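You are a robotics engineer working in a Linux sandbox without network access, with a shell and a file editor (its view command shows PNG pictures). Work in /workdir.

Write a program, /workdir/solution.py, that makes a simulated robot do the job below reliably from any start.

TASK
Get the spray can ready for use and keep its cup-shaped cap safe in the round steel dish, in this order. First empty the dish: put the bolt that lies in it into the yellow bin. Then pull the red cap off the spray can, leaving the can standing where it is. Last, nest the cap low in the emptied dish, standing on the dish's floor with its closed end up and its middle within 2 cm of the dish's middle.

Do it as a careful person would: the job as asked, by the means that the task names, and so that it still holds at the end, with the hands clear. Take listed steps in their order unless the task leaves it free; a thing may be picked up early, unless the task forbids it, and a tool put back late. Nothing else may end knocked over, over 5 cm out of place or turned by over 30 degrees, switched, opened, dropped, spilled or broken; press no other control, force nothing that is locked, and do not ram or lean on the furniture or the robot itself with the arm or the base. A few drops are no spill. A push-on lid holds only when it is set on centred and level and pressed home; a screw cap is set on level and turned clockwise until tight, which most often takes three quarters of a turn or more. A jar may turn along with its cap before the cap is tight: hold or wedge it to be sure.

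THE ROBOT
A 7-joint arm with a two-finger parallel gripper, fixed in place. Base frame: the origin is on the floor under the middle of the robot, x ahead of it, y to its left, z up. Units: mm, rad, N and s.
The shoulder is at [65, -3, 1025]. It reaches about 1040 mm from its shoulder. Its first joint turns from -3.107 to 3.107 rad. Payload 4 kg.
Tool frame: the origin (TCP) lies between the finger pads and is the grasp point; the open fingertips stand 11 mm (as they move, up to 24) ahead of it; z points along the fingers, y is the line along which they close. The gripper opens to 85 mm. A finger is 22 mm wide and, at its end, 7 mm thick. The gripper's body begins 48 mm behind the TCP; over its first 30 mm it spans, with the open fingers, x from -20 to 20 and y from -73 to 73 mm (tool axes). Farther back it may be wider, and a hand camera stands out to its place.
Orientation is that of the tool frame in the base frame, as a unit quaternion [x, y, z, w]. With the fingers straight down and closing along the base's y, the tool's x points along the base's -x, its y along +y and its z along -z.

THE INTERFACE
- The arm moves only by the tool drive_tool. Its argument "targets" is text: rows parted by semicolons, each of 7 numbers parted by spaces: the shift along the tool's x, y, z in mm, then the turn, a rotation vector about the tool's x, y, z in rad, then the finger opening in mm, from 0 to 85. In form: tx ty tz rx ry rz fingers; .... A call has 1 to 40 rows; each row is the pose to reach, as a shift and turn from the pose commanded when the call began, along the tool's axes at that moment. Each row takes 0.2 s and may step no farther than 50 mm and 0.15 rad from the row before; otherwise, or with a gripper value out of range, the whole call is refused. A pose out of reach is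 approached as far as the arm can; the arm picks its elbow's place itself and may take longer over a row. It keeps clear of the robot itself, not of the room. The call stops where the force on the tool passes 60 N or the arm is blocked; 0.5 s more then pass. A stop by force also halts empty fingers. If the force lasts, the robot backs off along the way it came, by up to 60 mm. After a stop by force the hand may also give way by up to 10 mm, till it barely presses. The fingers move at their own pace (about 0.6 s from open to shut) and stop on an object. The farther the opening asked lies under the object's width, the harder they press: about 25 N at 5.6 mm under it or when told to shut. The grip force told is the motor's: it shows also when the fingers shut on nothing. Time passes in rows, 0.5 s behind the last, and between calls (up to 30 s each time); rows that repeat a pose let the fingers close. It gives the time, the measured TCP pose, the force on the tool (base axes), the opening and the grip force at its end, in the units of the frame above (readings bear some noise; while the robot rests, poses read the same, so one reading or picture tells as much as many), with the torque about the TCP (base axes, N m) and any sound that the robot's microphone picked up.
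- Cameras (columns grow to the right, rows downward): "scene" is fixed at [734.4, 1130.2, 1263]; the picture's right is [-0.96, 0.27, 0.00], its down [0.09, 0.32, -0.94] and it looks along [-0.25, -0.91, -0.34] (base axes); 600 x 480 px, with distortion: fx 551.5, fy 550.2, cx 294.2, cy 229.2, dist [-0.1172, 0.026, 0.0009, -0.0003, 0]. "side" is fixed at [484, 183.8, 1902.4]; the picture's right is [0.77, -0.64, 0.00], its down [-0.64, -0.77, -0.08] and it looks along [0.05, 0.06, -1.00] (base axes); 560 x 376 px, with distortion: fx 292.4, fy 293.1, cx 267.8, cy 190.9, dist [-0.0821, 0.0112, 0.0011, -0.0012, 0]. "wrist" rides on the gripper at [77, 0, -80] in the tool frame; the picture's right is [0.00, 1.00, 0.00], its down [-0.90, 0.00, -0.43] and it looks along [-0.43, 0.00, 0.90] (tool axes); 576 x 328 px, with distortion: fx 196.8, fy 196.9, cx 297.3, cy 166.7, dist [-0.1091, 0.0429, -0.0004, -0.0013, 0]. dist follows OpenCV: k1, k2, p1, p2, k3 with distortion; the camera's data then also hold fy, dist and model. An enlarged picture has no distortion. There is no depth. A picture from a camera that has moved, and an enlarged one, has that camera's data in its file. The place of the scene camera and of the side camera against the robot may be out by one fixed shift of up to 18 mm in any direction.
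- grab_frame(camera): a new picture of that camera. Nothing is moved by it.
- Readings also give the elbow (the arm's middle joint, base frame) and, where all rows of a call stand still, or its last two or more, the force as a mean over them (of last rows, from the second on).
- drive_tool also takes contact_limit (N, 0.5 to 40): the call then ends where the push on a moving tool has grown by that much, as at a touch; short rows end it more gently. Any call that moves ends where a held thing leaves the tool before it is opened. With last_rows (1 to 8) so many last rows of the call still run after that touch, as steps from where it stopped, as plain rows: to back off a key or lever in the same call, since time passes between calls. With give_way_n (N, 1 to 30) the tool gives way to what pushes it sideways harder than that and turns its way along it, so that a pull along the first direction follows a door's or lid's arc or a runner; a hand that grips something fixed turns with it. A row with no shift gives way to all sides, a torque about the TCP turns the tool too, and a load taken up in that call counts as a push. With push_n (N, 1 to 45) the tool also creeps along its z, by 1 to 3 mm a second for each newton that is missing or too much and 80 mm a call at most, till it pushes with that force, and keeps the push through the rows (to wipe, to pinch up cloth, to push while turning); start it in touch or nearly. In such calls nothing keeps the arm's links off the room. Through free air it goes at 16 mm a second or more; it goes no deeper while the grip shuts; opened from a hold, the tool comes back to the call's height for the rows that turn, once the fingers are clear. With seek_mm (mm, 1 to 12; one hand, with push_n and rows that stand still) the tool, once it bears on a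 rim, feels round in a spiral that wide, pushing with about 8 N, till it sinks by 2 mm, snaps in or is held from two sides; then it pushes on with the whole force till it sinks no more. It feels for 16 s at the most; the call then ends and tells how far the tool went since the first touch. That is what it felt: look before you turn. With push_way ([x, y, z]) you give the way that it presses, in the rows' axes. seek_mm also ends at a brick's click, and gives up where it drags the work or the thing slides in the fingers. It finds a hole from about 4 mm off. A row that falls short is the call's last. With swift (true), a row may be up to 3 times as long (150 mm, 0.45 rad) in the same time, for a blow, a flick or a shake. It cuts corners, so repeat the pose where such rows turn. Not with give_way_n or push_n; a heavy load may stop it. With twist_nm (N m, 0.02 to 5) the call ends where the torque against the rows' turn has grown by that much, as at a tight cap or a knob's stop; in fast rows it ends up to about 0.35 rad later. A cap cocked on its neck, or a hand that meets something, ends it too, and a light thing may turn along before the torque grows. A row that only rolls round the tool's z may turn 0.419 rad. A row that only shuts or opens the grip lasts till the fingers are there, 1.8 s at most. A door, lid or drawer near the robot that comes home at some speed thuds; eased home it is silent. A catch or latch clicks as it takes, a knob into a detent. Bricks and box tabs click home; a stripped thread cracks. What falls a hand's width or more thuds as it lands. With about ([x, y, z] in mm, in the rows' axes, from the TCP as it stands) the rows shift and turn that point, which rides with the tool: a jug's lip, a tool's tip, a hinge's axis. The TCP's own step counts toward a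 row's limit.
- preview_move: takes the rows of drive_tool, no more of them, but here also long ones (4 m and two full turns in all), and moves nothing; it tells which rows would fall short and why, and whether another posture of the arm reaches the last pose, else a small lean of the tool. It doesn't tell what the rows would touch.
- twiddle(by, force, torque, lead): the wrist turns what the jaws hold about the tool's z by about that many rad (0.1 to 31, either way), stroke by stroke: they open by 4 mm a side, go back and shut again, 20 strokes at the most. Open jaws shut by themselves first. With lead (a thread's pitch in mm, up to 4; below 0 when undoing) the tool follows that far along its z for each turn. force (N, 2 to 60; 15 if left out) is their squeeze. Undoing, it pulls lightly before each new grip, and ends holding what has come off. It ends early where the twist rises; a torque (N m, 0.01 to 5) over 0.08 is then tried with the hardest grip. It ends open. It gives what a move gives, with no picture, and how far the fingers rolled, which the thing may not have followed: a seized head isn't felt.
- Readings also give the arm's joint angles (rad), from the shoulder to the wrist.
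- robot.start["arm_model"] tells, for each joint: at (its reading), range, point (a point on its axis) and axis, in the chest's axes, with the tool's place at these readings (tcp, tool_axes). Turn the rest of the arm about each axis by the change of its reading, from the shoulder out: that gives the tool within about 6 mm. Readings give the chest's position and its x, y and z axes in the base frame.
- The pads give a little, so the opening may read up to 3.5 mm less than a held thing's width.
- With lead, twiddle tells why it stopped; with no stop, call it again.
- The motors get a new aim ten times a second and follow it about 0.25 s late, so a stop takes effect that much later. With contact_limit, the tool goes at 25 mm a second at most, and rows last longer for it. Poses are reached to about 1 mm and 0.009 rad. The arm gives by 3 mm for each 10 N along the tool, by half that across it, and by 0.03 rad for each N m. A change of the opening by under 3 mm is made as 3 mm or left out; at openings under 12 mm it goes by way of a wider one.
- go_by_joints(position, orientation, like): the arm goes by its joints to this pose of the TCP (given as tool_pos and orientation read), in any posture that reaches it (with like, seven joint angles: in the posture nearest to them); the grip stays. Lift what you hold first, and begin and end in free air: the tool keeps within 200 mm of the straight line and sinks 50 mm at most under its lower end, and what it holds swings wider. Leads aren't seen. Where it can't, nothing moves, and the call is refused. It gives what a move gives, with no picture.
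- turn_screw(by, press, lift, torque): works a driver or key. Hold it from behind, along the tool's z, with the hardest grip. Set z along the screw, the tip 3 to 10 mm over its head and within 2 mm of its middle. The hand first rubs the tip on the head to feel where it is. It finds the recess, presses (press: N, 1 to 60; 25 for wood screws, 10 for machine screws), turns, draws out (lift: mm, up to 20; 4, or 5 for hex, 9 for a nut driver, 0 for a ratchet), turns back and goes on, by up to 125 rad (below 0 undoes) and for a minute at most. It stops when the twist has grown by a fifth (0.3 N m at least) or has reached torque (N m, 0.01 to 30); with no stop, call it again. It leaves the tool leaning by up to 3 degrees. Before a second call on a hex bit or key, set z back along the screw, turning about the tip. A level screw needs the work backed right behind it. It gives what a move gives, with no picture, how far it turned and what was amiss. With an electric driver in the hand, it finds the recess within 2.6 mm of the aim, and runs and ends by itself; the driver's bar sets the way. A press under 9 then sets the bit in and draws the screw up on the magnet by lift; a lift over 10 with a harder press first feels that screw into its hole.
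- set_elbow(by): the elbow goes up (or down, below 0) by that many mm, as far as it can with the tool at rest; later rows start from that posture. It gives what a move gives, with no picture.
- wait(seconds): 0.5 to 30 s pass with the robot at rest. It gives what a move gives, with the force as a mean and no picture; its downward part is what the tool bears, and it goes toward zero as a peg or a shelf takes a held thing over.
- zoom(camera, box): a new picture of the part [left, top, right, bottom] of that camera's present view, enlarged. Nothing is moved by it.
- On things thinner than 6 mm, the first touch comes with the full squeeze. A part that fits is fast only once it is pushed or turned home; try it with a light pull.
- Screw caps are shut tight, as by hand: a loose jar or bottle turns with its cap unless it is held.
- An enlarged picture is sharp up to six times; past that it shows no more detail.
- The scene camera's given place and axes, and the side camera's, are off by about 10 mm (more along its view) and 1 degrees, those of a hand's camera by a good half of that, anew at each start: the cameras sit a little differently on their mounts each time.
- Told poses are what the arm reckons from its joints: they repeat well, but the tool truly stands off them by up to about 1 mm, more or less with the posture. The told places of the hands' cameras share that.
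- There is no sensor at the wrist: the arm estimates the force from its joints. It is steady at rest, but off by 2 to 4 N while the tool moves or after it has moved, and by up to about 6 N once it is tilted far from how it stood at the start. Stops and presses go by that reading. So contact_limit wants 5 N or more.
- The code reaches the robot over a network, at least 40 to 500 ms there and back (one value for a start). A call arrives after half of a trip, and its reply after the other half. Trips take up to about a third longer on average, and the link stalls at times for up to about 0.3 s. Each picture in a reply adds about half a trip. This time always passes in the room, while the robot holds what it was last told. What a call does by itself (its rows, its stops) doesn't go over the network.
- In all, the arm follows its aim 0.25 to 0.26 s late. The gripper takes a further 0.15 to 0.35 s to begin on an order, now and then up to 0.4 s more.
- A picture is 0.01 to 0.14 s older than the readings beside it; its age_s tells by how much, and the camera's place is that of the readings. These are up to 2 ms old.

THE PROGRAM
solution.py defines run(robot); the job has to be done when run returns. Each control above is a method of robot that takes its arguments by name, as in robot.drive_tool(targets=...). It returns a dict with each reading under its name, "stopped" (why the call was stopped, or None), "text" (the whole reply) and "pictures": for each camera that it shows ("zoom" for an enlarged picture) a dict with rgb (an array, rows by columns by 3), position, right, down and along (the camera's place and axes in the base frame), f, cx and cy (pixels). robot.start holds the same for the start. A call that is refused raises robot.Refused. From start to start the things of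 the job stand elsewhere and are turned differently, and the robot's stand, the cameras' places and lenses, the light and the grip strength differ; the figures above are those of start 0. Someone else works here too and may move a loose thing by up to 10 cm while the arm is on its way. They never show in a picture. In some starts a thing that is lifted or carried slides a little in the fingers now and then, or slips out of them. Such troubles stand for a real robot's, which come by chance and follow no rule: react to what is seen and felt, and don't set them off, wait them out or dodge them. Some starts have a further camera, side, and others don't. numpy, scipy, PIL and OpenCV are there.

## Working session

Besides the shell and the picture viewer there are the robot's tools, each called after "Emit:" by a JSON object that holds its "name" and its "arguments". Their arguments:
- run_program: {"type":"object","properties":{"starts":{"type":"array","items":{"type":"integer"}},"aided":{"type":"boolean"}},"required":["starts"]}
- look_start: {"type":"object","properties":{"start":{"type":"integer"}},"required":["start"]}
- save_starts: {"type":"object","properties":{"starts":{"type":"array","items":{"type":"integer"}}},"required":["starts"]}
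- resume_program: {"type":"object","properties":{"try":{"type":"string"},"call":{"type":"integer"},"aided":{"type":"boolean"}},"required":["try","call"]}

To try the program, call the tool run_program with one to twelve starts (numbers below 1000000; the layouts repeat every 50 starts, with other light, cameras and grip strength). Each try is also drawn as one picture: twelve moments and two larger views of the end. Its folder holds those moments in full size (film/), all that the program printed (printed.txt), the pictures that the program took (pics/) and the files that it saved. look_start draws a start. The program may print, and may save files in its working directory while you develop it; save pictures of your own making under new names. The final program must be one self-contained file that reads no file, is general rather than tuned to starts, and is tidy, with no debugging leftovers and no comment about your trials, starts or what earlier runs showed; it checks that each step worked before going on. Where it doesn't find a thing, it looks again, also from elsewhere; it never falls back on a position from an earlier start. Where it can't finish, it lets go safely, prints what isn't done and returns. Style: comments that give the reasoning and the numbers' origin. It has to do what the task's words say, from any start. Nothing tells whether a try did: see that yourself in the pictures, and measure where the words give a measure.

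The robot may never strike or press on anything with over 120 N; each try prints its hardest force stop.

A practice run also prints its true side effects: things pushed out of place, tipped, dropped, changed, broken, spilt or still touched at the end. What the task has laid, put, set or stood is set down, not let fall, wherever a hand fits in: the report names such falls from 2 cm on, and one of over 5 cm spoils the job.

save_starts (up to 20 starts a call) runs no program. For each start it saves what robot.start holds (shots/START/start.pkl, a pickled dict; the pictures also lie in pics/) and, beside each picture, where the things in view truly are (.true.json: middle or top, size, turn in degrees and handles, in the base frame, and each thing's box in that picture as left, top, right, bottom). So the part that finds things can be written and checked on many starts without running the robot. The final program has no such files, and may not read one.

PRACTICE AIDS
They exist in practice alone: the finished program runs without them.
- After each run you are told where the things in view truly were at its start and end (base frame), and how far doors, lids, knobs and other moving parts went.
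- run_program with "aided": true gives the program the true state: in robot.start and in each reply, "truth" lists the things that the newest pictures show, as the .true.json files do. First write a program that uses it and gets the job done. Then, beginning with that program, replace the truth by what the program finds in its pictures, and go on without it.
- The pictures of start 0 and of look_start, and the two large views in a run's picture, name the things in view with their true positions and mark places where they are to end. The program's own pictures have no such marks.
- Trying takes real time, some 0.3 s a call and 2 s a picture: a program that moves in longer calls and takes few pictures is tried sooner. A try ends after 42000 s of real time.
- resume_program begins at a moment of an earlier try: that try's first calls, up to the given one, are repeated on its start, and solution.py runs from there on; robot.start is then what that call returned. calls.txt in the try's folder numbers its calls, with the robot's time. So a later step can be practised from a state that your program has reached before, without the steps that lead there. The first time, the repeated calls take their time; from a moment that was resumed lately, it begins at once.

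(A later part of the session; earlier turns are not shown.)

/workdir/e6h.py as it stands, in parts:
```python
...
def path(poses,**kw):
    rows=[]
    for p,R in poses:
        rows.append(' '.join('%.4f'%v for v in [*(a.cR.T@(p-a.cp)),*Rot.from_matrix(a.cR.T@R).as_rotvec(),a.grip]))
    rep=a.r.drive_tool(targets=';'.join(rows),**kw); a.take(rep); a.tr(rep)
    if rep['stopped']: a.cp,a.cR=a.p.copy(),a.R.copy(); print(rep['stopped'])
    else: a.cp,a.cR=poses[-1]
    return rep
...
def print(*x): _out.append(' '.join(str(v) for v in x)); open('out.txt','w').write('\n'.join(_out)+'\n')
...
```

```bash
cd /workdir && cat dev/lg.sh dev/ev.sh dev/pic.py; ls runs | tail -30; grep -n "" runs/058_start22/out.txt | sed -n '85,150p' | cut -c1-220 | head -80
```

```text
#!/bin/bash
# lg.sh run from to
grep -v MOVED runs/$1/out.txt | awk -v a=$2 -v b=$3 '$1>=a && $1<=b' | sed -E 's/ j \[[^]]*\]//; s/ +/ /g; s/STOP stopped in row/S/; s/\[ /[/g' | cut -c1-${4:-165} | head -60
#!/bin/bash
for d in runs/$1_start*; do grep -h -E "MOVED (parts|pene)|REFUSED|DROP|thud|snap|left the|Trace|Error" $d/out.txt | grep -v press_and_roll | sed -E 's/ j \[[^]]*\]//; s/ F \[[^]]*\]//; s/ +/ /g; s/STOP stopped in row/S/' | cut -c1-${2:-140} | head -8 | sed "s|^|${d#runs/*_start}: |"; done | head -60
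import sys,glob,pickle,cv2,numpy as np
run=sys.argv[1]; ns=[int(v) for v in sys.argv[2:]]
fs=sorted(glob.glob('runs/%s/pics/*zoom*.png'%run)); L=pickle.load(open('runs/%s/log.pkl'%run,'rb'))
ims=[]
for n in ns:
    i=[e['n'] for e in L].index(n); im=cv2.imread(fs[i]); s=420/im.shape[0]; ims.append(cv2.resize(im,None,fx=s,fy=s,interpolation=cv2.INTER_AREA)[:420])
cv2.imwrite('v/a.png',np.hstack(ims))
055_start8
056_start13
056_start15
056_start16
056_start8
057_start1
057_start10
057_start12
057_start17
057_start3
057_start9
058_start22
058_start26
058_start30
058_start31
058_start32
058_start33
058_start34
058_start35
058_start36
058_start37
058_start38
058_start39
059_start22
059_start26
059_start30
059_start33
060_start22
060_start26
060_start30
85:   NOTE bolt [605.1 231. ] 4.71 2.05
86:66 153s pick_bolt/empty_dish [604.4 230.7 955.7] F [ 1.  -0.3 -0.5] o 33.6 0.1 j [ 0.4  0.7 -0.   1.1  0.   1.3  1.2] b [606, 232, 803]/0 
87:67 158s touch_down/pick_bolt [604.3 230.8 846. ] F [ 2.4 -0.5  0.7] o 33.6 0.2 j [ 0.4  0.8 -0.   1.2  0.   1.1  1.2] b [606, 232, 803]/0 
88:68 161s touch_down/pick_bolt [604.6 230.6 816.5] F [1.1 0.  1.8] o 33.6 0.3 j [ 0.4  0.9 -0.   1.2  0.   1.   1.2] b [606, 232, 802]/0 STOP stopped in row 9: the force on the tool changed by as much a
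89:69 162s pick_bolt/empty_dish [603.5 230.8 818.9] F [ 2.2  0.8 -0.7] o 33.6 0.0 j [ 0.4  0.9 -0.   1.2  0.   1.   1.2] b [606, 232, 803]/0 
90:70 164s fingers/take [603.4 230.8 818.5] F [ 2.1  0.9 -0.6] o 9.6 29.0 j [ 0.4  0.9 -0.   1.2  0.   1.   1.2] b [604, 232, 803]/2 
91:71 166s pick_bolt/empty_dish [603.6 230.7 849.4] F [ 2.3  0.3 -0.5] o 9.6 28.5 j [ 0.4  0.8 -0.   1.2  0.   1.1  1.2] b [604, 231, 834]/2 
92:72 167s carry/lay_bolt_in_bin [603.8 230.9 871.2] F [ 1.6 -0.6 -0.4] o 9.6 28.5 j [ 0.4  0.8 -0.   1.2  0.   1.1  1.2] b [605, 232, 855]/2 
93:73 171s carry/lay_bolt_in_bin [603.  231.4 871.6] F [ 2.2 -1.   0. ] o 9.6 28.9 j [ 0.6  0.8  0.3  1.2 -0.3  1.2 -0.2] b [604, 232, 855]/5 
94:74 173s carry/lay_bolt_in_bin [603.7 230.3 949.7] F [ 0.1  0.1 -0.3] o 0.0 23.4 j [ 0.6  0.8  0.4  1.1 -0.2  1.3 -0.2] b [566, 282, 802]/82 heard: thud STOP stopped in row 4: the held thing left the tool; the commande
95:75 174s carry/lay_bolt_in_bin [603.7 230.3 949.6] F [ 0.2  0.2 -0.2] o 0.0 23.9 j [ 0.6  0.8  0.4  1.1 -0.2  1.3 -0.2] b [564, 284, 802]/60 
96:76 176s rise/search_bolt [ 603.4  230.4 1041.4] F [ 2.4 -1.3 -1.7] o 0.0 23.1 j [ 0.5  0.7  0.4  0.8 -0.2  1.6 -0.3] b [564, 284, 802]/60 
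97:77 179s swing/stand_over [ 504.6  208.6 1049.3] F [ 0.4  0.2 -1.2] o 0.0 23.7 j [ 0.4  0.2  0.   1.6 -0.   1.   0. ] b [564, 284, 802]/60 
98:78 181s swing/stand_over [ 505.   210.7 1049.9] F [ 1.2 -0.9  0.1] o 85.3 0.1 j [ 0.4  0.2  0.   1.6  0.   1.  -0. ] b [564, 284, 802]/60 
99:79 zoom locate_dish/search_bolt
100:   NOTE dish [583.5 247. ] 0.48
101:   NOTE bolt [564.2 282.6] 3.8 2.19
102:80 zoom sight_bolt/search_bolt
103:   NOTE bolt [563.  281.7] 3.8 2.13
104:81 186s swing/hover [ 562.8  281.9 1040.5] F [-0.7 -0.5 -0.7] o 85.3 0.1 j [ 0.5  0.7 -0.   0.9  0.   1.6  0.1] b [564, 284, 802]/60 
105:82 188s swing/hover [ 563.3  281.2 1042.7] F [1.4 0.2 0.3] o 85.3 0.0 j [ 0.5  0.7 -0.   0.9  0.   1.6  0.1] b [564, 284, 802]/60 
106:83 189s hover/pick_bolt [562.3 281.6 971.6] F [ 0.5 -0.5  0.7] o 85.3 0.1 j [ 0.5  0.7 -0.   1.1  0.   1.4  0.1] b [564, 284, 802]/60 
107:84 zoom sight_bolt/pick_bolt
108:   NOTE bolt [563.1 282.8] 3.8 2.11
109:85 192s pick_bolt/empty_dish [562.6 283.  956.1] F [ 1.2  0.5 -0.4] o 22.3 0.1 j [ 0.5  0.7 -0.   1.1  0.   1.3  0.1] b [564, 284, 802]/60 
110:86 197s touch_down/pick_bolt [562.2 282.5 847.9] F [ 0.6  0.  -1. ] o 22.0 0.2 j [ 0.5  0.8 -0.   1.3  0.   1.   0.1] b [564, 284, 802]/60 
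111:87 200s touch_down/pick_bolt [562.3 282.2 817.2] F [ 0.9 -0.5  0.4] o 22.0 0.0 j [ 0.5  0.8 -0.   1.3  0.   1.   0.1] b [564, 284, 802]/60 STOP stopped in row 9: the force on the tool changed by as much a
112:88 201s pick_bolt/empty_dish [562.3 282.  818.6] F [ 1.  -0.6 -0.1] o 22.3 0.0 j [ 0.5  0.8 -0.   1.3  0.   1.   0.1] b [564, 284, 802]/60 
113:89 203s fingers/take [562.2 281.9 818.7] F [ 0.9 -1.1 -0.1] o 9.6 28.9 j [ 0.5  0.8 -0.   1.3  0.   1.   0.1] b [565, 283, 802]/61 
114:90 205s pick_bolt/empty_dish [561.3 281.9 849.5] F [ 0.8  0.8 -2.5] o 9.6 28.9 j [ 0.5  0.8 -0.   1.3  0.   1.   0.1] b [564, 283, 833]/61 
115:91 206s carry/lay_bolt_in_bin [561.4 282.4 872. ] F [ 1.5  0.9 -0.6] o 9.6 28.3 j [ 0.5  0.8 -0.   1.3  0.   1.1  0.1] b [564, 283, 855]/61 
116:92 208s carry/lay_bolt_in_bin [560.8 281.4 871.9] F [-0.3  2.3  0.1] o 9.6 28.8 j [ 0.6  0.8  0.1  1.3 -0.1  1.1 -0.4] b [563, 281, 855]/62 
117:93 210s carry/lay_bolt_in_bin [560.5 281.3 950.1] F [ 0.1  0.4 -1.8] o 9.6 28.8 j [ 0.6  0.7  0.1  1.1 -0.1  1.3 -0.4] b [563, 281, 933]/62 
118:94 211s carry/lay_bolt_in_bin [555.6 213.7 950. ] F [1.9 1.  1.3] o 0.0 21.5 j [ 0.5  0.6  0.1  1.3 -0.1  1.2 -0.3] b [605, 200, 816]/97 heard: thud STOP stopped in row 4: the held thing left the tool; the commande
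119:95 213s carry/lay_bolt_in_bin [555.5 213.4 950.4] F [1.5 0.4 0.1] o 0.0 21.9 j [ 0.5  0.6  0.1  1.3 -0.1  1.2 -0.3] b [605, 200, 816]/97 
120:96 215s rise/search_bolt [ 555.7  213.8 1041. ] F [ 2.7 -0.4 -1.1] o 0.0 21.8 j [ 0.5  0.6  0.2  1.1 -0.1  1.5 -0.4] b [605, 200, 816]/97 
121:97 217s swing/stand_over [ 504.9  209.4 1049.3] F [ 2.5 -0.8  0.2] o 0.0 22.2 j [ 0.4  0.2  0.   1.6 -0.   1.   0. ] b [605, 200, 816]/97 
122:98 219s swing/stand_over [ 505.1  209.8 1049.8] F [ 2.6 -1.1 -0.1] o 85.3 0.2 j [ 0.4  0.2  0.   1.6 -0.   1.   0. ] b [605, 200, 816]/97 
123:99 zoom locate_dish/search_bolt
124:   NOTE dish [583.5 247. ] 0.49
125:   NOTE bolt [610.1 200. ] 5.5 1.16
126:100 221s swing/stand_over [ 505.   209.6 1050. ] F [ 2.6 -1.  -0.3] o 85.3 0.1 j [ 0.4  0.2  0.   1.6 -0.   1.   0. ] b [605, 200, 816]/97 
127:101 222s swing/stand_over [ 505.   209.5 1049. ] F [ 0.6 -0.4 -1. ] o 85.3 0.0 j [ 0.4  0.2  0.   1.6 -0.   1.   0. ] b [605, 200, 816]/97 
128:102 zoom locate_dish/search_bolt
129:   NOTE dish [583.5 247. ] 0.5
130:   NOTE bolt [610.1 200. ] 5.5 1.1
131:103 227s swing/stand_over [ 470.2 -190.9 1049.7] F [ 0.9  1.5 -0.2] o 85.3 0.0 j [-0.4  0.1  0.   1.7 -0.   1.   0. ] b [605, 200, 816]/97 
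132:104 228s swing/stand_over [ 470.5 -190.2 1049.5] F [ 1.5  1.9 -1.3] o 85.3 0.0 j [-0.4  0.1  0.   1.7 -0.   1.   0. ] b [605, 200, 816]/97 
133:105 zoom sight_bolt/search_bolt
134:   NOTE bolt [ 558.7 -129.5] 1.05 0.59
135:106 232s swing/stand_over [ 408.1   73.4 1049.6] F [1.9 0.8 1.5] o 85.3 0.1 j [ 0.2 -0.1 -0.   2.  -0.   0.9  0. ] b [605, 200, 816]/97 
136:107 233s swing/stand_over [ 408.4   71.5 1049.5] F [2.  0.4 1.2] o 85.3 0.0 j [ 0.2 -0.1 -0.   2.  -0.   1.   0. ] b [605, 200, 816]/97 
137:108 zoom sight_bolt/search_bolt
138:   NOTE bolt [427.9 131.1] 3.14 1.11
139:109 237s swing/stand_over [ 587.5   77.3 1049.4] F [ 1.6 -0.2  0.3] o 85.3 0.0 j [0.1 0.3 0.  1.5 0.  1.  0. ] b [605, 200, 816]/97 
140:110 238s swing/stand_over [ 587.5   78.2 1049.4] F [1.4 0.  0.6] o 85.3 0.2 j [ 0.1  0.3  0.   1.5 -0.   1.   0. ] b [605, 200, 816]/97 
141:111 zoom sight_bolt/search_bolt
142:   NOTE bolt [607.3 202.6] 5.5 1.02
143:112 242s swing/stand_over [ 429.5  343.7 1050. ] F [-0.2 -0.3  0.4] o 85.3 0.1 j [ 0.7  0.3 -0.   1.6  0.   1.  -0. ] b [605, 200, 816]/97 
144:113 243s swing/stand_over [ 430.6  342.8 1048.6] F [ 0.6 -0.3  0.3] o 85.3 0.2 j [ 0.7  0.3 -0.   1.6 -0.   1.   0. ] b [605, 200, 816]/97 
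145:114 zoom sight_bolt/search_bolt
146:   NOTE bolt [429.5 331.7] 3.14 1.08
147:115 247s swing/stand_over [ 681.8  217.6 1049.3] F [-0.5 -0.2 -0.2] o 85.3 0.1 j [0.3 0.6 0.  1.  0.  1.2 0. ] b [605, 200, 816]/97 
148:116 248s swing/stand_over [ 681.5  217.6 1050.1] F [ 0.3 -0.7 -0.3] o 85.3 0.0 j [ 0.3  0.6  0.   1.  -0.   1.2  0. ] b [605, 200, 816]/97 
149:117 zoom sight_bolt/search_bolt
150:   NOTE bolt [727.  291.4] 4.84 0.52
```

```bash
cd /workdir && grep -n "" runs/058_start22/out.txt | sed -n '150,330p' | grep -v "swing/stand_over" | sed -E 's/ +/ /g' | cut -c1-200 | head -90; python dev/pic.py 058_start22 99 102
```

```text
150: NOTE bolt [727. 291.4] 4.84 0.52
153:120 zoom sight_bolt/search_bolt
154: NOTE bolt [632.5 419. ] 1.18 1.61
155:121 zoom sight_bolt/search_bolt
156: NOTE bolt [632.7 417.2] 1.18 1.78
157:122 262s swing/hover [ 609.3 401.8 1040.6] F [ 2.2 -1.4 0.5] o 85.3 0.1 j [ 0.4 0.9 0. 0.6 -0.6 1.6 -1.4] b [605, 200, 816]/97 
158:123 263s swing/hover [ 608.5 402.5 1041.6] F [ 3. -1.6 -0.6] o 85.3 0.0 j [ 0.4 0.9 0. 0.6 -0.6 1.6 -1.4] b [605, 200, 816]/97 
159:124 264s hover/pick_bolt [631.9 410.8 972.3] F [ 1.8 -0.2 0.4] o 85.3 0.2 j [ 0.4 1. -0. 0.6 -0.6 1.5 -1.3] b [605, 200, 816]/97 
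160:125 zoom sight_bolt/pick_bolt
161: NOTE bolt [633.5 422.8] 1.57 1.1
162:126 267s rise/search_bolt [ 608.6 401.8 1040.9] F [ 2.9 -1.4 -0.5] o 85.3 0.2 j [ 0.4 0.9 -0. 0.6 -0.6 1.6 -1.4] b [605, 200, 816]/97 
165:129 zoom sight_bolt/search_bolt
166: NOTE bolt [669.6 422.2] 4.45 1.41
167:130 zoom sight_bolt/search_bolt
168: NOTE bolt [669.8 423. ] 4.45 1.41
171:133 zoom locate_dish/search_bolt
172: NOTE dish [583.5 247. ] 0.49
173: NOTE bolt [610.7 199.5] 5.5 1.11
176:136 zoom sight_bolt/search_bolt
177: NOTE bolt [ 561.1 -130.2] 1.18 0.6
180:139 zoom sight_bolt/search_bolt
181: NOTE bolt [632.2 418.2] 1.18 1.64
182:140 zoom sight_bolt/search_bolt
183: NOTE bolt [631.9 417.5] 1.18 1.74
184:141 298s swing/hover [ 608.9 402.6 1041.3] F [ 1.1 -1.2 0. ] o 85.3 0.0 j [ 0.4 0.9 0. 0.6 -0.6 1.6 -1.4] b [605, 200, 816]/97 
185:142 299s swing/hover [ 608.8 402.6 1041. ] F [ 0.2 -0.3 -0.1] o 85.3 0.0 j [ 0.4 0.9 0. 0.6 -0.6 1.6 -1.4] b [605, 200, 816]/97 
186:143 301s hover/pick_bolt [631.3 410.4 971.8] F [ 1.9 -1.2 3. ] o 85.3 0.2 j [ 0.4 1. 0. 0.6 -0.6 1.5 -1.3] b [605, 200, 816]/97 
187:144 zoom sight_bolt/pick_bolt
188: NOTE bolt [632.7 423.1] 1.57 1.11
189:145 303s pick_bolt/empty_dish [641.3 391.4 955.8] F [ 1.7 -0.8 -0.7] o 78.3 0.0 j [ 0.3 1.1 0. 0.6 -0.6 1.5 -1.3] b [605, 200, 816]/97 
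190:146 309s touch_down/pick_bolt [640.8 391.1 832.5] F [ 2.3 -1.9 0.6] o 78.3 0.1 j [ 0.3 1.2 -0. 0.8 -0.6 1.3 -1.1] b [605, 200, 816]/97 
191:147 312s touch_down/pick_bolt [634.1 411.5 802.7] F [ 3.9 -1.8 0.9] o 78.3 0.1 j [ 0.4 1.2 -0. 0.8 -0.6 1.2 -1.1] b [605, 200, 816]/97 STOP stopped in row 10: the force on the tool changed by as m
192:148 313s pick_bolt/empty_dish [634.1 411. 807.4] F [ 1.6 -1.1 0.1] o 78.3 0.0 j [ 0.4 1.2 -0. 0.8 -0.6 1.2 -1.1] b [605, 200, 816]/97 
193:149 315s fingers/take [634.2 410.9 807.5] F [ 2. -1.2 1.6] o 60.3 28.3 j [ 0.4 1.2 -0. 0.8 -0.6 1.2 -1.1] b [605, 200, 816]/97 
194:150 318s fingers/pick_bolt [634.1 410.8 807.2] F [ 2.1 -0.7 -0.1] o 78.9 0.1 j [ 0.4 1.2 -0. 0.8 -0.6 1.2 -1.1] b [605, 200, 816]/97 
195:151 319s pick_bolt/empty_dish [641.3 391.1 832.1] F [ 1.2 0. -0.7] o 78.9 0.2 j [ 0.3 1.2 -0. 0.8 -0.6 1.3 -1.1] b [605, 200, 816]/97 
196:152 321s rise/search_bolt [ 615.6 382.9 1040.8] F [ 2.2 -0.4 -1.8] o 78.9 0.0 j [ 0.3 0.9 -0. 0.6 -0.6 1.6 -1.3] b [605, 200, 816]/97 
199:155 zoom sight_bolt/search_bolt
200: NOTE bolt [612.4 412.8] 6.02 1.52
201:156 zoom sight_bolt/search_bolt
202: NOTE bolt [613. 411.8] 6.02 1.42
205:159 zoom locate_dish/search_bolt
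206: NOTE dish [583.5 247. ] 0.49
207: NOTE bolt [610.7 199.5] 5.5 1.14
210:162 zoom sight_bolt/search_bolt
211: NOTE bolt [ 557.3 -128.7] 1.05 0.59
214:165 zoom sight_bolt/search_bolt
215: NOTE bolt [638.4 442.5] 0.79 1.64
216:166 zoom sight_bolt/search_bolt
217: NOTE bolt [645.8 452.1] 1.05 1.67
218:167 352s swing/hover [ 462.7 304.9 1042.1] F [ 0.9 -1.2 0.2] o 85.3 0.0 j [ 0.8 0.8 0.3 0.7 -0.1 2. 0.2] b [605, 200, 816]/97 
219:168 353s swing/hover [ 462.8 304.8 1042.1] F [ 0.9 -0.9 -0.5] o 85.3 0.0 j [ 0.8 0.8 0.3 0.7 -0.1 2. 0.2] b [605, 200, 816]/97 
220:169 355s hover/pick_bolt [486.9 322.6 973.1] F [ 1. -0.2 0.9] o 85.3 0.1 j [ 0.7 1. 0.3 0.6 -0.1 2. 0.2] b [605, 200, 816]/97 
221:170 zoom sight_bolt/pick_bolt
222: NOTE bolt [630.9 452.2] 0.26 0.18
223:171 357s rise/search_bolt [ 484.5 321.6 1042.4] F [ 1.3 0. -1.2] o 85.3 0.0 j [ 0.8 0.7 0.3 0.8 -0.1 1.8 0.2] b [605, 200, 816]/97 
226:174 zoom sight_bolt/search_bolt
227: NOTE bolt [621.8 496.9] 0.0 1.43
228:175 zoom sight_bolt/search_bolt
229: NOTE bolt [621.8 496.9] 0.0 1.35
232:178 zoom sight_bolt/search_bolt
233: NOTE bolt [627. 486.7] 1.83 0.83
236:181 zoom locate_dish/search_bolt
237: NOTE dish [583.5 247. ] 0.5
238: NOTE bolt [610.7 199.5] 5.5 1.18
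241:184 zoom sight_bolt/search_bolt
242: NOTE bolt [ 557.3 -128.7] 1.05 0.59
245:187 zoom sight_bolt/search_bolt
246: NOTE bolt [646. 452.9] 1.05 1.61
247:188 zoom sight_bolt/search_bolt
248: NOTE bolt [646. 452.9] 1.05 1.69
249:189 389s swing/hover [ 463.4 305.2 1042.4] F [ 1.3 -0.6 -1.3] o 85.3 0.1 j [ 0.6 0.9 -0.2 0.7 0.2 2.1 0.1] b [605, 200, 816]/97 
250:190 390s swing/hover [ 462.3 305.3 1041.5] F [ 1.6 -0.7 -0.5] o 85.3 0.2 j [0.7 0.8 0.1 0.7 0. 2.1 0.2] b [605, 200, 816]/97 
251:191 391s hover/pick_bolt [486.4 324.2 972.1] F [ 1.1 0. -0.1] o 85.3 0.1 j [ 0.7 1. 0.1 0.6 -0. 2. 0.1] b [605, 200, 816]/97 
252:192 zoom sight_bolt/pick_bolt
253: NOTE bolt [631.1 453.1] 0.26 0.18
254:193 394s pick_bolt/empty_dish [489.2 328.7 957.5] F [ 1. 0.5 -0.3] o 40.9 0.0 j [ 0.7 1. 0.1 0.6 -0. 1.9 0.1] b [605, 200, 816]/97 
255:194 397s touch_down/pick_bolt [520.9 353.4 935.6] F [0.1 0. 0.5] o 40.9 0.1 j [ 0.7 1.2 -0.1 0.3 0.1 2.1 0.1] b [605, 200, 816]/97 
256:195 400s touch_down/pick_bolt [513.4 345.3 909.8] F [ 1.3 -0.4 1.3] o 40.9 0.1 j [ 0.7 1.1 -0.1 0.6 0.1 1.9 0.1] b [605, 200, 816]/97 STOP stopped in row 9: the force on the tool changed by as muc
257:196 402s touch_down/pick_bolt [513.2 345.6 906.3] F [ 0.9 -0.4 1.1] o 40.9 0.0 j [ 0.6 1. -0.1 0.7 0.1 1.8 0.1] b [605, 200, 816]/97 STOP stopped in row 4: the force on the tool changed by as much
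258:197 404s pick_bolt/empty_dish [511. 344.5 989.3] F [ 1.7 0.9 -1.6] o 40.9 0.0 j [0.7 1. 0.1 0.4 0. 2.1 0.1] b [605, 200, 816]/97 
259:198 406s rise/search_bolt [ 344.2 208. 1103.7] F [ 2.7 -0.4 -0.6] o 40.9 0.1 j [0.7 0.2 0. 1.5 0. 1.6 0.1] b [605, 200, 816]/97 
260:199 408s fingers/let_go [ 344.5 208. 1103.2] F [ 2.8 -0.8 -0.6] o 56.8 0.1 j [0.7 0.2 0. 1.5 0. 1.6 0.1] l [620, 439, 933]/0 c [620, 439, 861]/0 
261:200 411s let_go [ 184.5 75.1 1146.2] F [ 1. -0.4 -1.6] o 56.8 0.0 j [ 0.7 -0.3 0. 1.8 0.1 1.8 0.1] l [620, 439, 933]/0 c [620, 439, 861]/0 
262:201 413s fingers/let_go [ 184.9 75.4 1146.2] F [ 1. -0.3 -1.7] o 85.3 0.1 j [ 0.7 -0.3 0. 1.8 0.1 1.8 0.1] l [620, 439, 933]/0 c [620, 439, 861]/0 
265:204 zoom survey
266: NOTE bin [ 556.6 -235.2 2.7] 1.28 0.98
267: NOTE dish [582. 247.] 0.38
268: NOTE capped [617.4 434.9 -0.1] 1.44 0.94
271:207 zoom locate_bin/empty_dish
```

View /workdir/v/a.png

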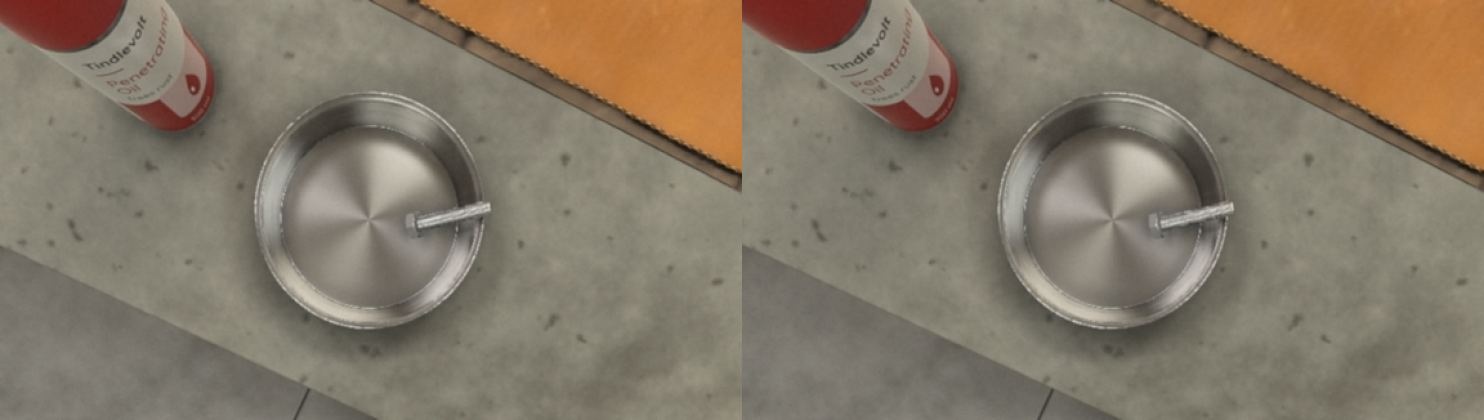

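```bash
cd /workdir && cat dev/slide.py; cat dev/x4.py; cat dev/x3.py; cat xp; cat dev/xh.py | head -60
```

```text
import re,sys,glob,numpy as np
for f in sorted(sum((glob.glob('runs/%s_start*/out.txt'%r) for r in sys.argv[1:]),[])):
    out=[]; prev=None
    for l in open(f):
        m=re.match(r'(\d+) (\d+)s (\S+) \[ *([-\d.]+) +([-\d.]+) +([-\d.]+) *\] F.* o ([\d.]+) ([\d.]+) j \[[^]]*\] ([bl]) \[(-?\d+), (-?\d+), (-?\d+)\]/(\d+)',l)
        if not m: continue
        g=m.groups(); k=g[8]
        if 'take' in g[2]: prev=(float(g[5])-int(g[11]),int(g[1])) if float(g[6])>5 else None; out.append('|%s'%k); continue
        if 'fingers' in g[2]: prev=None
        if prev and 'STOP stopped in row' not in l or prev and 'left' in l:
            d=float(g[5])-int(g[11])
            if abs(d-prev[0])>1.9: out.append('%s@%ds'%('X' if d-prev[0]>22 else '%.0f'%(d-prev[0]),int(g[1])-prev[1])); prev=(d,prev[1]) if d-prev[0]<=22 else None
    if len([o for o in out if o[0]!='|']): print(f[5:16],' '.join(out))
def exp(arm):
    D=np.array(TRUTH['parts dish']['top'])
    for ask,mode in TRIALS:
        b=TRUTH['bolt']; c=np.array(b['centre'])
        if apart(c,D)>45 or c[2]>806: log('lost',c); return
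        a=np.radians(b['yaw']); R=max((hand(a),hand(a+np.pi)),key=lambda R:ease(at(c,830),R))
        if arm.p[2]>950: arm.swing(in_reach(at(c,HIGH),R),R)
        else: arm.move(at(arm.p,870)); arm.move(at(c,870),R)
        arm.move(at(c,c[2]+40),grip=26); arm.move(at(c,810),step=5,contact_limit=6); arm.move(arm.p+2*UP)
        arm.fingers(ask); out=['ask%d %s o%.1f G%.0f:'%(ask,mode,arm.opening,arm.reply['grasp_force'])]; t0=arm.reply['time_s']; r0=arm.p[2]-TRUTH['bolt']['centre'][2]; last=0
        arm.move(at(D,850),step=15)
        for k in range(N):
            if mode=='still': arm.follow([arm.aim]*3)
            else: arm.move(at(D,850+(k%2==0)*(60 if mode=='high' else 15))+[0,0,0],step=20)
            r=arm.p[2]-TRUTH['bolt']['centre'][2]-r0
            if abs(r-last)>1.2 or arm.reply['grasp_force']<12 or arm.reply['stopped']: out.append('%.0fs r%.1f o%.1f G%.0f t%d'%(arm.reply['time_s']-t0,r,arm.opening,arm.reply['grasp_force'],TRUTH['bolt']['tilt'])); last=r
            if arm.opening<7: break
        else: out.append('held %.0fs r%.1f'%(arm.reply['time_s']-t0,r)); arm.move(at(D,812),step=8,contact_limit=6)
        arm.fingers(26); log(' '.join(out))
def exp(arm):
    D=np.array(TRUTH['parts dish']['top']); B=np.array(TRUTH['parts bin']['centre'])
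    for az,h in TRIALS:
        b=TRUTH['bolt']; c=np.array(b['centre'])
        if c[2]<700 or c[2]>806 or apart(c,B)<150 and c[1]<B[1]+150: log('lost',c); return
        a=np.radians(b['yaw']); R=max((hand(a),hand(a+np.pi)),key=lambda R:ease(at(c,830),R))
        arm.move(at(arm.p,HIGH)); arm.swing(in_reach(at(c,HIGH),R),R); arm.move(at(c,c[2]+50),grip=34); arm.move(at(c,c[2]+16.5),contact_limit=8)
        if not arm.take(10): log('miss',c,b['yaw']); arm.fingers(40); continue
        arm.holding=False; Q=max((hand(az),hand(az+np.pi)),key=lambda R:ease(at(D,900),R))
        arm.move(at(arm.p,950)); arm.move(at((D[0],D[1]-60),950),Q); arm.move(at((D[0],D[1]-60),h),Q)
        p0,R0=arm.aim; poses=[(p0+[0,-22*k,0],R0) for k in range(1,7)]
        rows=[" ".join("%.4f"%v for v in (*(R0.T@(p-p0)),0,0,0,0 if i<2 else 20)) for i,(p,R) in enumerate(poses)]
        y0=TRUTH['bolt']['yaw']; arm._read(arm.robot.drive_tool(targets=";".join(rows))); arm.aim=arm.p,arm.R; arm.follow([arm.aim]*8,20)
        log('az',az,'yaw',y0,'h',h,(np.array(TRUTH['bolt']['centre'])-at(p0+[0,-90,0],788)).round())
#!/bin/bash
cd /workdir; (cat src/a_head.py dev/xh.py "$1"; echo -e "$2") > solution.py; python -c "import solution"

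np.set_printoptions(precision=1,suppress=True,linewidth=200)
TRUTH={}; _O=[]; KAN='penetrating oil can'
def log(*x): _O.append(' '.join(('%.1f'%v) if isinstance(v,(float,np.floating)) else str(v) for v in x))
_r0=Arm._read
def _r1(s,rep):
    _r0(s,rep)
    for t in rep.get('truth',[]) or []: TRUTH[t['name']]=t
Arm._read=_r1
def loose(arm):
    h=' '.join(arm.sounds); return h.rfind('pop')>h.rfind('snap')
def can(): return at(TRUTH['lid']['centre'],0)
def run(robot):
    import traceback
    try: exp(Arm(robot))
    except Exception: log(traceback.format_exc()); print('CRASH')
    finally: open('out.txt','w').write('\n'.join(_O)+'\n')
```

```bash
cd /workdir && for d in runs/0[45]*_start*; do [ -f $d/out.txt ] && grep -H -E "left the tool" $d/out.txt | grep -E " b \[" | sed -E 's/ F \[[^]]*\]//; s/ j \[[^]]*\]//; s/ +/ /g; s/STOP.*//; s/runs\///; s/\/out.txt//' | cut -c1-150; done | head -60
```

```text
042_start5:36 78s _follow/carry [515.1 200.3 937.3] o 0.0 25.8 b [516, 182, 802]/60 
042_start5:53 113s _follow/carry [514.8 184. 857.4] o 0.0 25.7 b [522, 174, 802]/60 
044_start18:23 43s carry/lay_bolt_in_bin [523.2 17.7 950.3] o 0.0 27.3 b [449, 41, 813]/155 heard: thud 
044_start23:22 46s carry/lay_bolt_in_bin [487.2 247.6 935.3] o 0.0 17.2 b [471, 236, 801]/60 
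044_start26:23 42s carry/lay_bolt_in_bin [595.1 43.5 950.4] o 0.0 33.5 b [549, 42, 812]/100 heard: thud 
044_start26:42 74s carry/lay_bolt_in_bin [521.1 47.4 927.4] o 0.0 32.7 b [552, 6, 791]/16 
044_start26:59 103s carry/set_in_dish [547.2 12.7 921.8] o 48.0 0.0 b [524, -46, 789]/66 
044_start26:171 292s pick_bolt/empty_dish [581.9 251.4 849.9] o 0.0 30.6 b [586, 244, 802]/60 
044_start26:189 323s carry/lay_bolt_in_bin [602.1 -71.2 950.4] o 0.0 33.0 b [643, -113, 791]/117 heard: thud 
044_start27:22 40s carry/lay_bolt_in_bin [537.1 152.9 920. ] o 0.0 27.6 b [565, 150, 800]/119 
044_start28:40 76s carry/lay_bolt_in_bin [504.5 147. 924.4] o 0.0 18.1 b [525, 125, 800]/119 
053_start5:56 133s carry/lay_bolt_in_bin [572.4 32.5 950.1] o 0.0 24.4 b [491, 105, 815]/120 
053_start7:21 46s pick_bolt/empty_dish [535.2 250. 850. ] o 0.0 36.2 b [538, 247, 803]/0 
053_start7:39 86s carry/_lay2 [585. 34. 929.8] o 0.0 35.8 b [430, 18, 830]/82 heard: thud 
055_start13:113 250s carry/lay_bolt_in_bin [534.3 -80.9 949.3] o 0.0 24.4 b [466, 41, 803]/136 heard: thud 
056_start13:22 47s _lay2/empty_dish [535.5 201.2 855. ] o 0.0 23.2 b [548, 197, 802]/60 
056_start13:46 100s touch_down/lay_bolt_in_bin [ 549.5 -208.4 882.5] o 0.0 24.0 b [577, -187, 792]/59 
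056_start8:77 148s carry/lay_bolt_in_bin [509.2 -26.3 949.3] o 0.0 22.8 b [438, -43, 803]/163 heard: thud 
057_start1:57 111s pick_bolt/empty_dish [ 460.3 -146.1 803.8] o 78.0 0.0 b [457, -149, 789]/0 
057_start17:76 149s carry/lay_bolt_in_bin [476.4 189.6 950.5] o 0.0 18.3 b [461, 180, 802]/60 heard: thud 
058_start22:37 84s pick_bolt/empty_dish [613. 254.6 848.9] o 0.0 22.9 b [606, 252, 803]/0 
058_start22:55 128s carry/lay_bolt_in_bin [604.8 248.9 871.5] o 0.0 21.8 b [606, 232, 803]/0 
058_start22:74 173s carry/lay_bolt_in_bin [603.7 230.3 949.7] o 0.0 23.4 b [566, 282, 802]/82 heard: thud 
058_start22:94 211s carry/lay_bolt_in_bin [555.6 213.7 950. ] o 0.0 21.5 b [605, 200, 816]/97 heard: thud 
058_start26:38 73s carry/lay_bolt_in_bin [554.6 244.8 945.4] o 0.0 29.6 b [580, 207, 803]/0 
058_start26:54 99s pick_bolt/empty_dish [579.2 210.5 849.8] o 0.0 32.6 b [588, 232, 799]/172 
058_start26:73 129s carry/lay_bolt_in_bin [592.8 231.5 945.1] o 0.0 32.5 b [610, 234, 800]/119 
058_start26:92 159s carry/lay_bolt_in_bin [607.2 229. 949.4] o 0.0 29.7 b [612, 257, 800]/120 
058_start31:25 48s carry/lay_bolt_in_bin [509.5 18.4 949.8] o 0.0 21.2 b [216, -88, 411]/111 heard: thud 
058_start32:26 57s lay_bolt_in_bin/empty_dish [ 556.2 -193. 949.4] o 0.0 33.9 b [539, -141, 796]/162 heard: thud 
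058_start36:23 42s carry/lay_bolt_in_bin [536.7 252.7 871.9] o 0.0 23.8 b [568, 244, 800]/120 
058_start38:37 61s touch_down/lay_bolt_in_bin [ 433.2 -154.4 836. ] o 0.0 27.1 b [405, -169, 789]/171 
```

```bash
cd /workdir && python dev/slide.py 042 044 053 055 056 057 058 059 060 | cut -c1-200 | head -60; for d in runs/059_start* runs/060_start*; do echo $d; head -c 900 $d/out.txt | cut -c1-250; done | head -60
```

```text
044_start18 |b X@5s |b |l |l
044_start23 |b X@2s |b |l
044_start26 |b X@5s |b X@3s |b X@2s |b |b X@2s |b X@6s
044_start27 |b X@2s |b |l X@7s |l 2@5s |l
044_start28 |b |b X@2s |b |l
044_start29 |b |l X@8s
053_start5/ |b |b X@3s
053_start7/ |b X@1s |b X@7s
055_start13 |b |b |b X@10s |b
056_start13 |b X@2s |b X@20s
056_start8/ |b |b 2@6s |b X@8s |b
057_start17 |b |b |b X@6s |b
057_start9/ |b |b -79@8s -20@11s -30@15s |b
058_start22 |b |b X@1s |b 4@3s X@4s |b X@9s |b X@8s |b
058_start26 |b X@7s |b X@1s |b X@5s |b X@5s |b |l
058_start31 |b X@9s
058_start32 |b X@14s |l
058_start36 |b X@3s |b |l
058_start38 |b X@18s |l
060_start26 |l X@7s
060_start30 |l 2@27s
runs/059_start22
ask0 still o9.6 G28: held 24s r0.6
ask0 low o9.6 G29: held 18s r0.2
ask6 low o9.6 G18: held 18s r0.6
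ask0 high o9.6 G29: 11s r94.0 o0.0 G23 t119
ask6 high o9.9 G18: 5s r87.8 o5.5 G0 t0
ask0 still o9.6 G29: held 24s r-0.1
runs/059_start26
ask0 still o9.6 G41: held 18s r0.0
ask0 low o9.6 G40: 8s r28.9 o0.0 G31 t0
ask6 low o9.6 G27: 3s r46.2 o4.7 G0 t60
ask0 high o9.6 G41: 13s r32.7 o0.0 G33 t172
ask6 high o9.6 G27: held 23s r-0.5
ask0 still o9.6 G41: held 18s r0.0
runs/059_start30
ask0 still o9.6 G22: held 20s r0.9
ask0 low o9.6 G22: 7s r49.0 o0.0 G16 t172
ask6 low o9.6 G6: 2s r-0.5 o9.6 G7 t172 3s r-0.1 o9.6 G6 t172 4s r-0.1 o9.6 G6 t172 5s r-0.7 o9.6 G7 t172 6s r-0.7 o9.6 G7 t172 7s r-0.1 o9.6 G6 t172 8s r0.0 o9.6 G6 t174 9s r0.3 o9.6 G6 t174 10s r0.2 o9.6 G6 t174 11s r-0.1 o9.6 G6 t174 12s r0.6 o9.6
ask0 high o9.6 G21: 15s r27.6 o0.0 G18 t60
lost [632. 194. 802.]
runs/059_start33
ask0 still o9.6 G39: held 21s r0.4
ask0 low o9.6 G38: held 15s r-0.2
ask6 low o9.6 G26: held 15s r0.3
ask0 high o9.6 G39: held 20s r0.4
ask6 high o9.6 G24: held 20s r0.1
ask0 still o9.6 G39: held 20s r0.7
runs/060_start22
1 7s swing/stand_over [ 441.8  250.2 1158.9] F [0.9 1.7 0. ] o 85.3 0.1 j [ 0.7  0.2 -0.   1.4  0.2  1.4 -0.7] l [610, 418, 933]/0 c [610, 418, 861]/0 
2 8s swing/stand_over [ 442.   248.2 1159. ] F [ 0.8  1.4 -0.1] o 85.3 0.1 j [ 0.7  0.2 -0.   1.4  0.2  1.4 -0.7] l [610, 418, 933]/0 c [610, 418, 861]/0 
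3 zoom survey
4 zoom survey
   NOTE bin [ 556.2 -234.9   -0.5] 1.28 0.98
   NOTE dish [582.  245.5] 0.42
   NOTE capped [608.7 413.8  -0.1] 1.13 0.95
5 14s swing/approach_cap [ 532.4  385.8 1036.2] F [-0.2 -0.7 -0.4] o 85.3 0.1 j [ 0.9  0.3  0.   1.8  0.9  0.5 -1.2] l [610, 418, 933]/0 c [610, 418, 861]/0 
6 15s swing/approach_cap [ 533.4  387.1 1037.7] F [-0.5  0.7  0.7] o 85.3 0.0 j [ 0.9  0.3  0.   1.8  0.9  0.5 -1.2] l [610, 418, 933]/0 c [610, 418, 861]/0 
7 zoom sight_cap/approach_cap
   NOTE capped [611.1 414.7  -0. ] 0.28 0.98
8 17s approach_cap/uncap [574.6 403.3 984.5] F [-0.2
runs/060_start26
1 8s swing/stand_over [ 441.9  249.8 1159. ] F [-0.9  0.6  1.6] o 85.2 0.0 j [ 0.7  0.2  0.   1.4  0.2  1.4 -0.7] l [579, 586, 933]/0 c [579, 586, 861]/0 
2 9s swing/stand_over [ 442.   248.4 1158.6] F [-0.5  0.9  1.6] o 85.2 0.0 j [ 0.7  0.2  0.   1.4  0.2  1.4 -0.7] l [579, 586, 933]/0 c [579, 586, 861]/0 
3 zoom survey
4 zoom survey
   NOTE bin [ 606.4 -105.9    1.3] 1.46 0.98
   NOTE dish [588. 250.] 0.4
   NOTE capped [585.7 588.8  -0.1] 0.49 0.96
5 14s swing/approach_cap [ 520.1  540.8 1036.5] F [ 1.3 -1.4  1.1] o 85.2 0.0 j [ 1.   0.5  0.   1.5  0.5  0.4 -0.7] l [579, 586, 933]/0 c [579, 586, 861]/0 
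6 14s swing/approach_cap [ 521.8  540.7 1037.1] F [ 1.2 -0.6  0.5] o 85.2 0.1 j [ 1.   0.5 -0.   1.5  0.5  0.5 -0.7] l [579, 586, 933]/0 c [579, 586, 861]/0 
7 zoom sight_cap/approach_cap
   NOTE capped [579.3 586.3   0. ] 0.16 0.99
8 16s approach_cap/uncap [548.7 562.6 983.9] F [-0.7
runs/060_start30
1 6s swing/stand_over [ 441.6  250.5 1158.9] F [ 0.3 -2.4  1.2] o 85.2 0.0 j [ 0.7  0.2 -0.   1.4  0.2  1.4 -0.7] l [525, 395, 933]/0 c [525, 395, 861]/0 
2 7s swing/stand_over [ 441.6  250.5 1158.8] F [-0.2 -3.9  1.3] o 85.2 0.3 j [ 0.7  0.2 -0.   1.4  0.2  1.4 -0.7] l [525, 395, 933]/0 c [525, 395, 861]/0 
3 zoom survey
4 zoom survey
   NOTE bin [ 624.4 -142.5    1.7] 1.65 0.97
   NOTE dish [583.5 202. ] 0.4
```

```bash
cd /workdir && for d in runs/0[3-6]*_start*; do [ -f $d/out.txt ] && grep -H -A1 "MOVED" $d/out.txt | sed -E 's/ F \[.*//; s/ +/ /g; s/runs\///; s/\/out.txt//' | cut -c1-130 | head -4; done | head -70
```

```text
037_start0: MOVED tiny yellow leaf [785.0, 765.0, 781.0] [821.0, 745.0, 781.0] -90.0 -90.0
037_start0: MOVED spoke nipple [609.0, 921.0, 786.0] [632.0, 936.0, 786.0] 176.0 -138.0
037_start0: MOVED spoke nipple [632.0, 936.0, 786.0] [573.0, 943.0, 786.0] -138.0 -26.0
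037_start0: MOVED spoke nipple [573.0, 943.0, 786.0] [602.0, 943.0, 786.0] -26.0 -125.0
038_start13: MOVED black wrapped seat post [904.0, -457.0, 798.0] [890.0, -482.0, 798.0] -90.0 -90.0
038_start13-47 72s carry/lay_bolt_in_bin [ 562.4 -246.1 961.7]
038_start13: MOVED black wrapped seat post [890.0, -482.0, 798.0] [904.0, -457.0, 798.0] -90.0 -90.0
038_start13: MOVED black wrapped seat post [904.0, -457.0, 798.0] [890.0, -482.0, 798.0] -90.0 -90.0
038_start2: MOVED tiny yellow leaf [785.0, 715.0, 781.0] [821.0, 695.0, 781.0] -90.0 -90.0
038_start2: MOVED spoke nipple [609.0, 871.0, 786.0] [573.0, 893.0, 786.0] 176.0 -26.0
038_start2: MOVED tiny yellow leaf [821.0, 695.0, 781.0] [785.0, 715.0, 781.0] -90.0 -90.0
038_start2: MOVED tiny yellow leaf [785.0, 715.0, 781.0] [821.0, 695.0, 781.0] -90.0 -90.0
038_start6: MOVED spoke nipple [609.0, 871.0, 786.0] [632.0, 886.0, 786.0] 176.0 -138.0
038_start6: MOVED spoke nipple [621.0, 897.0, 786.0] [573.0, 893.0, 786.0] -34.0 -26.0
038_start6: MOVED spoke nipple [573.0, 893.0, 786.0] [596.0, 900.0, 786.0] -26.0 62.0
038_start6: MOVED spoke nipple [579.0, 902.0, 786.0] [613.0, 909.0, 786.0] -157.0 174.0
055_start16: MOVED parts dish [518.0, 191.0, 817.0] [522.0, 212.0, 825.0] -73.0 -65.0
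055_start16-50 98s fingers/pick_bolt [492.5 123.7 813.8]
055_start16: MOVED parts dish [522.0, 212.0, 825.0] [529.0, 233.0, 797.0] -65.0 -75.0
055_start16-51 99s pick_bolt/empty_dish [489.4 123.4 830.8]
057_start12: MOVED parts bin [478.0, -120.0, 842.0] [430.0, -324.0, 843.0] 89.0 45.0
057_start12-23 44s _lay2/empty_dish [ 473.5 -280.2 929.5]
--
057_start12: MOVED parts bin [432.0, -339.0, 843.0] [438.0, -265.0, 842.0] 45.0 48.0
```

```bash
cd /workdir && ls runs/058_start22 runs/058_start31; ls shots | wc -l; ls shots | head -60 | tr '\n' ' '; cat runs/058_start31/*.txt | grep -v "^[0-9]" | head -20 | cut -c1-200
```

```text
runs/058_start22:
calls.txt
film
film.png
log.pkl
out.txt
pics
printed.txt
solution.py

runs/058_start31:
calls.txt
film
film.png
log.pkl
out.txt
pics
printed.txt
solution.py
40
0 1 10 11 12 13 14 15 16 17 18 19 2 20 21 22 23 24 25 26 27 28 29 3 30 31 32 33 34 35 36 37 38 39 4 5 6 7 8 9    NOTE bin [ 483.2 -278.7    1.4] 1.08 0.98
   NOTE dish [532.5 199. ] 0.4
   NOTE capped [442.5 619.8  -0.1] 0.6 0.96
   NOTE bin [ 487.6 -280.1    1.4] 0.68 0.97
   NOTE dish [531. 199.] 0.5
   NOTE bolt [532.6 199.8] 4.71 2.27
   NOTE bolt [531.8 199. ] 4.71 2.08
   NOTE bolt [535.8 196.6] 4.71 1.88
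   NOTE bolt [391.1  24.7] 4.71 1.08
   NOTE dish [531.  197.5] 0.51
   NOTE bolt [579.9 195.1] 4.58 0.68
   NOTE bolt [ 403.2 -243.4] 5.89 0.59
   NOTE bolt [335.3  66.2] 5.24 1.04
   NOTE bolt [670.8  -4.4] 1.7 0.86
   NOTE bolt [397.4 -93.8] 1.44 0.99
   NOTE bolt [677.6 290.8] 1.31 0.52
   NOTE bolt [375.4 290.9] 3.14 1.06
   NOTE bolt [674.2 398.2] 4.84 0.63
   NOTE bolt [ 716.5 -332.8] 2.49 1.65
   NOTE bolt [ 715.8 -332.3] 2.49 1.43
```

```bash
cd /workdir && cat dev/x_wall.py; cat dev/x_drop.py; cat dev/last.sh; python - <<'E'
import json
t=json.load(open('shots/22/pics/000_wrist.true.json')) if __import__('os').path.exists('shots/22/pics/000_wrist.true.json') else None
import glob
print(glob.glob('shots/22/pics/*'))
for f in glob.glob('shots/22/pics/*.true.json'):
    d=json.load(open(f)); d=d if isinstance(d,list) else d.get('things',d)
    for x in d:
        if x['name']=='bolt': print(x)
E
sed -n 1,3p runs/058_start22/calls.txt | cut -c1-200; grep -E "^19[4-8]" runs/058_start22/calls.txt | cut -c1-300
```

```text
_lay=Job.lay_bolt_in_bin; _once=[1]
def _lay2(s):
    if not _once: return _lay(s)
    _once.pop(); arm=s.arm; rng=np.random.default_rng(SEED+int(s.dish.sum()*10)); d=rng.choice(DS); opts=[]
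    if WALL=='bin':
        for k in range(4):
            out=heading(s.bin.azimuth+k*np.pi/2); half=(BIN_HALF_LENGTH,BIN_HALF_WIDTH)[k%2]; q=s.bin.place+out*(half+85)
            opts.append((min(apart(q,s.dish)-110,125-abs(q[0]-s.dish[0]),620-apart(q,SHOULDER)),out,s.bin.place+out*half,q))
    else:
        for a in rng.uniform(0,6.28,12):
            out=heading(a); q=s.dish+out*125
            opts.append((min(s.over_bin(q)-100,110-abs(q[0]-s.dish[0]),apart(q,s.can)-160,620-apart(q,SHOULDER),0),out,s.dish+out*70,q))
    m,out,wall,q=max(opts,key=lambda o:o[0]); az=np.arctan2(-out[1],-out[0]); log('   DROP wall',d,round(m),q)
    R=max((hand(az+a) for a in (np.pi/2,-np.pi/2)),key=lambda R:ease(at(q,LEDGE+24),R))
    arm.move(at(arm.p,930)); arm.move(in_reach(at(q,930),R),R); arm.move(at(q,LEDGE+60)); arm.touch_down(at(q,LEDGE+24)); arm.move(arm.p+UP); arm.fingers(25); s.rise()
    R=max((hand(az,.6),hand(az+np.pi,-.6)),key=lambda R:ease(at(q+45*out,LEDGE+24),R))
    z=LEDGE+finger_depth(R,14)+2; a=at(q+40*out,z); arm.swing(in_reach(at(a,HIGH),R),R); arm.move(at(a,z+30),grip=14); arm.move(a)
    arm.move(at(wall+out*(d+24),z),step=5,contact_limit=12); arm.move(arm.p+40*out+20*UP); s.rise(); log('   DROP pushed',TRUTH['bolt']['centre'],'gap',((np.array(TRUTH['bolt']['centre'])-wall)@out).round())
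Job.lay_bolt_in_bin=_lay2
Job.keep_cap=lambda s:None
_fo=Arm.follow; _LEFT=dict(bolt=NB,cap=NC); _RNG=[None]
def _follow(s,poses,grip=None,**o):
    w=_where(); k='bolt' if 'empty_dish' in w else 'cap'
    if _RNG[0] is None: _RNG[0]=np.random.default_rng(SEED+int(s.p.sum()*10))
    if s.holding and 'carry' in w and len(poses)>5 and _LEFT[k]>0:
        _LEFT[k]-=1; n=int(_RNG[0].integers(0,int(len(poses)*.75))); p0,R0=s.aim
        rows=[" ".join("%.4f"%v for v in (*(R0.T@(p-p0)),*rotvec(R0.T@R),s.grip if i<n else s.opening+8)) for i,(p,R) in enumerate(poses[:n+5])]
        s._read(s.robot.drive_tool(targets=";".join(rows))); s.aim=s.p,s.R; log('   DROP',k,n,len(poses))
        _fo(s,[s.aim]*4); return 'left the tool'
    return _fo(s,poses,grip,**o)
Arm.follow=_follow
#!/bin/bash
cd /workdir; r=$(ls runs | tail -1 | cut -c1-3); date
for d in runs/${r}_start*; do echo -n "${d#runs/*_start}: "; cut -c1-${1:-260} $d/out.txt | head -${2:-8}; done
['shots/22/pics/000_wrist.true.json', 'shots/22/pics/000_scene.png', 'shots/22/pics/000_side.true.json', 'shots/22/pics/000_wrist.json', 'shots/22/pics/000_scene.json', 'shots/22/pics/000_scene.true.json', 'shots/22/pics/000_wrist.png', 'shots/22/pics/000_side.json', 'shots/22/pics/000_side.png']
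{'name': 'bolt', 'centre': [585.0, 250.0, 803.0], 'size': [58.0, 20.0, 17.0], 'yaw': -90.0, 'tilt': 0, 'foot_top_z': [794.0, 811.0], 'box': [408, 186, 429, 193]}
{'name': 'bolt', 'centre': [585.0, 250.0, 803.0], 'size': [58.0, 20.0, 17.0], 'yaw': -90.0, 'tilt': 0, 'foot_top_z': [794.0, 811.0], 'box': [320, 290, 344, 303]}
{'name': 'bolt', 'centre': [585.0, 250.0, 803.0], 'size': [58.0, 20.0, 17.0], 'yaw': -90.0, 'tilt': 0, 'foot_top_z': [794.0, 811.0], 'box': [169, 340, 200, 358]}
1 7.1 s go_by_joints
2 8.3 s drive_tool
3 8.7 s zoom
194 397.1 s drive_tool
195 399.9 s drive_tool
196 401.6 s drive_tool
197 403.7 s drive_tool
198 406.2 s drive_tool
```

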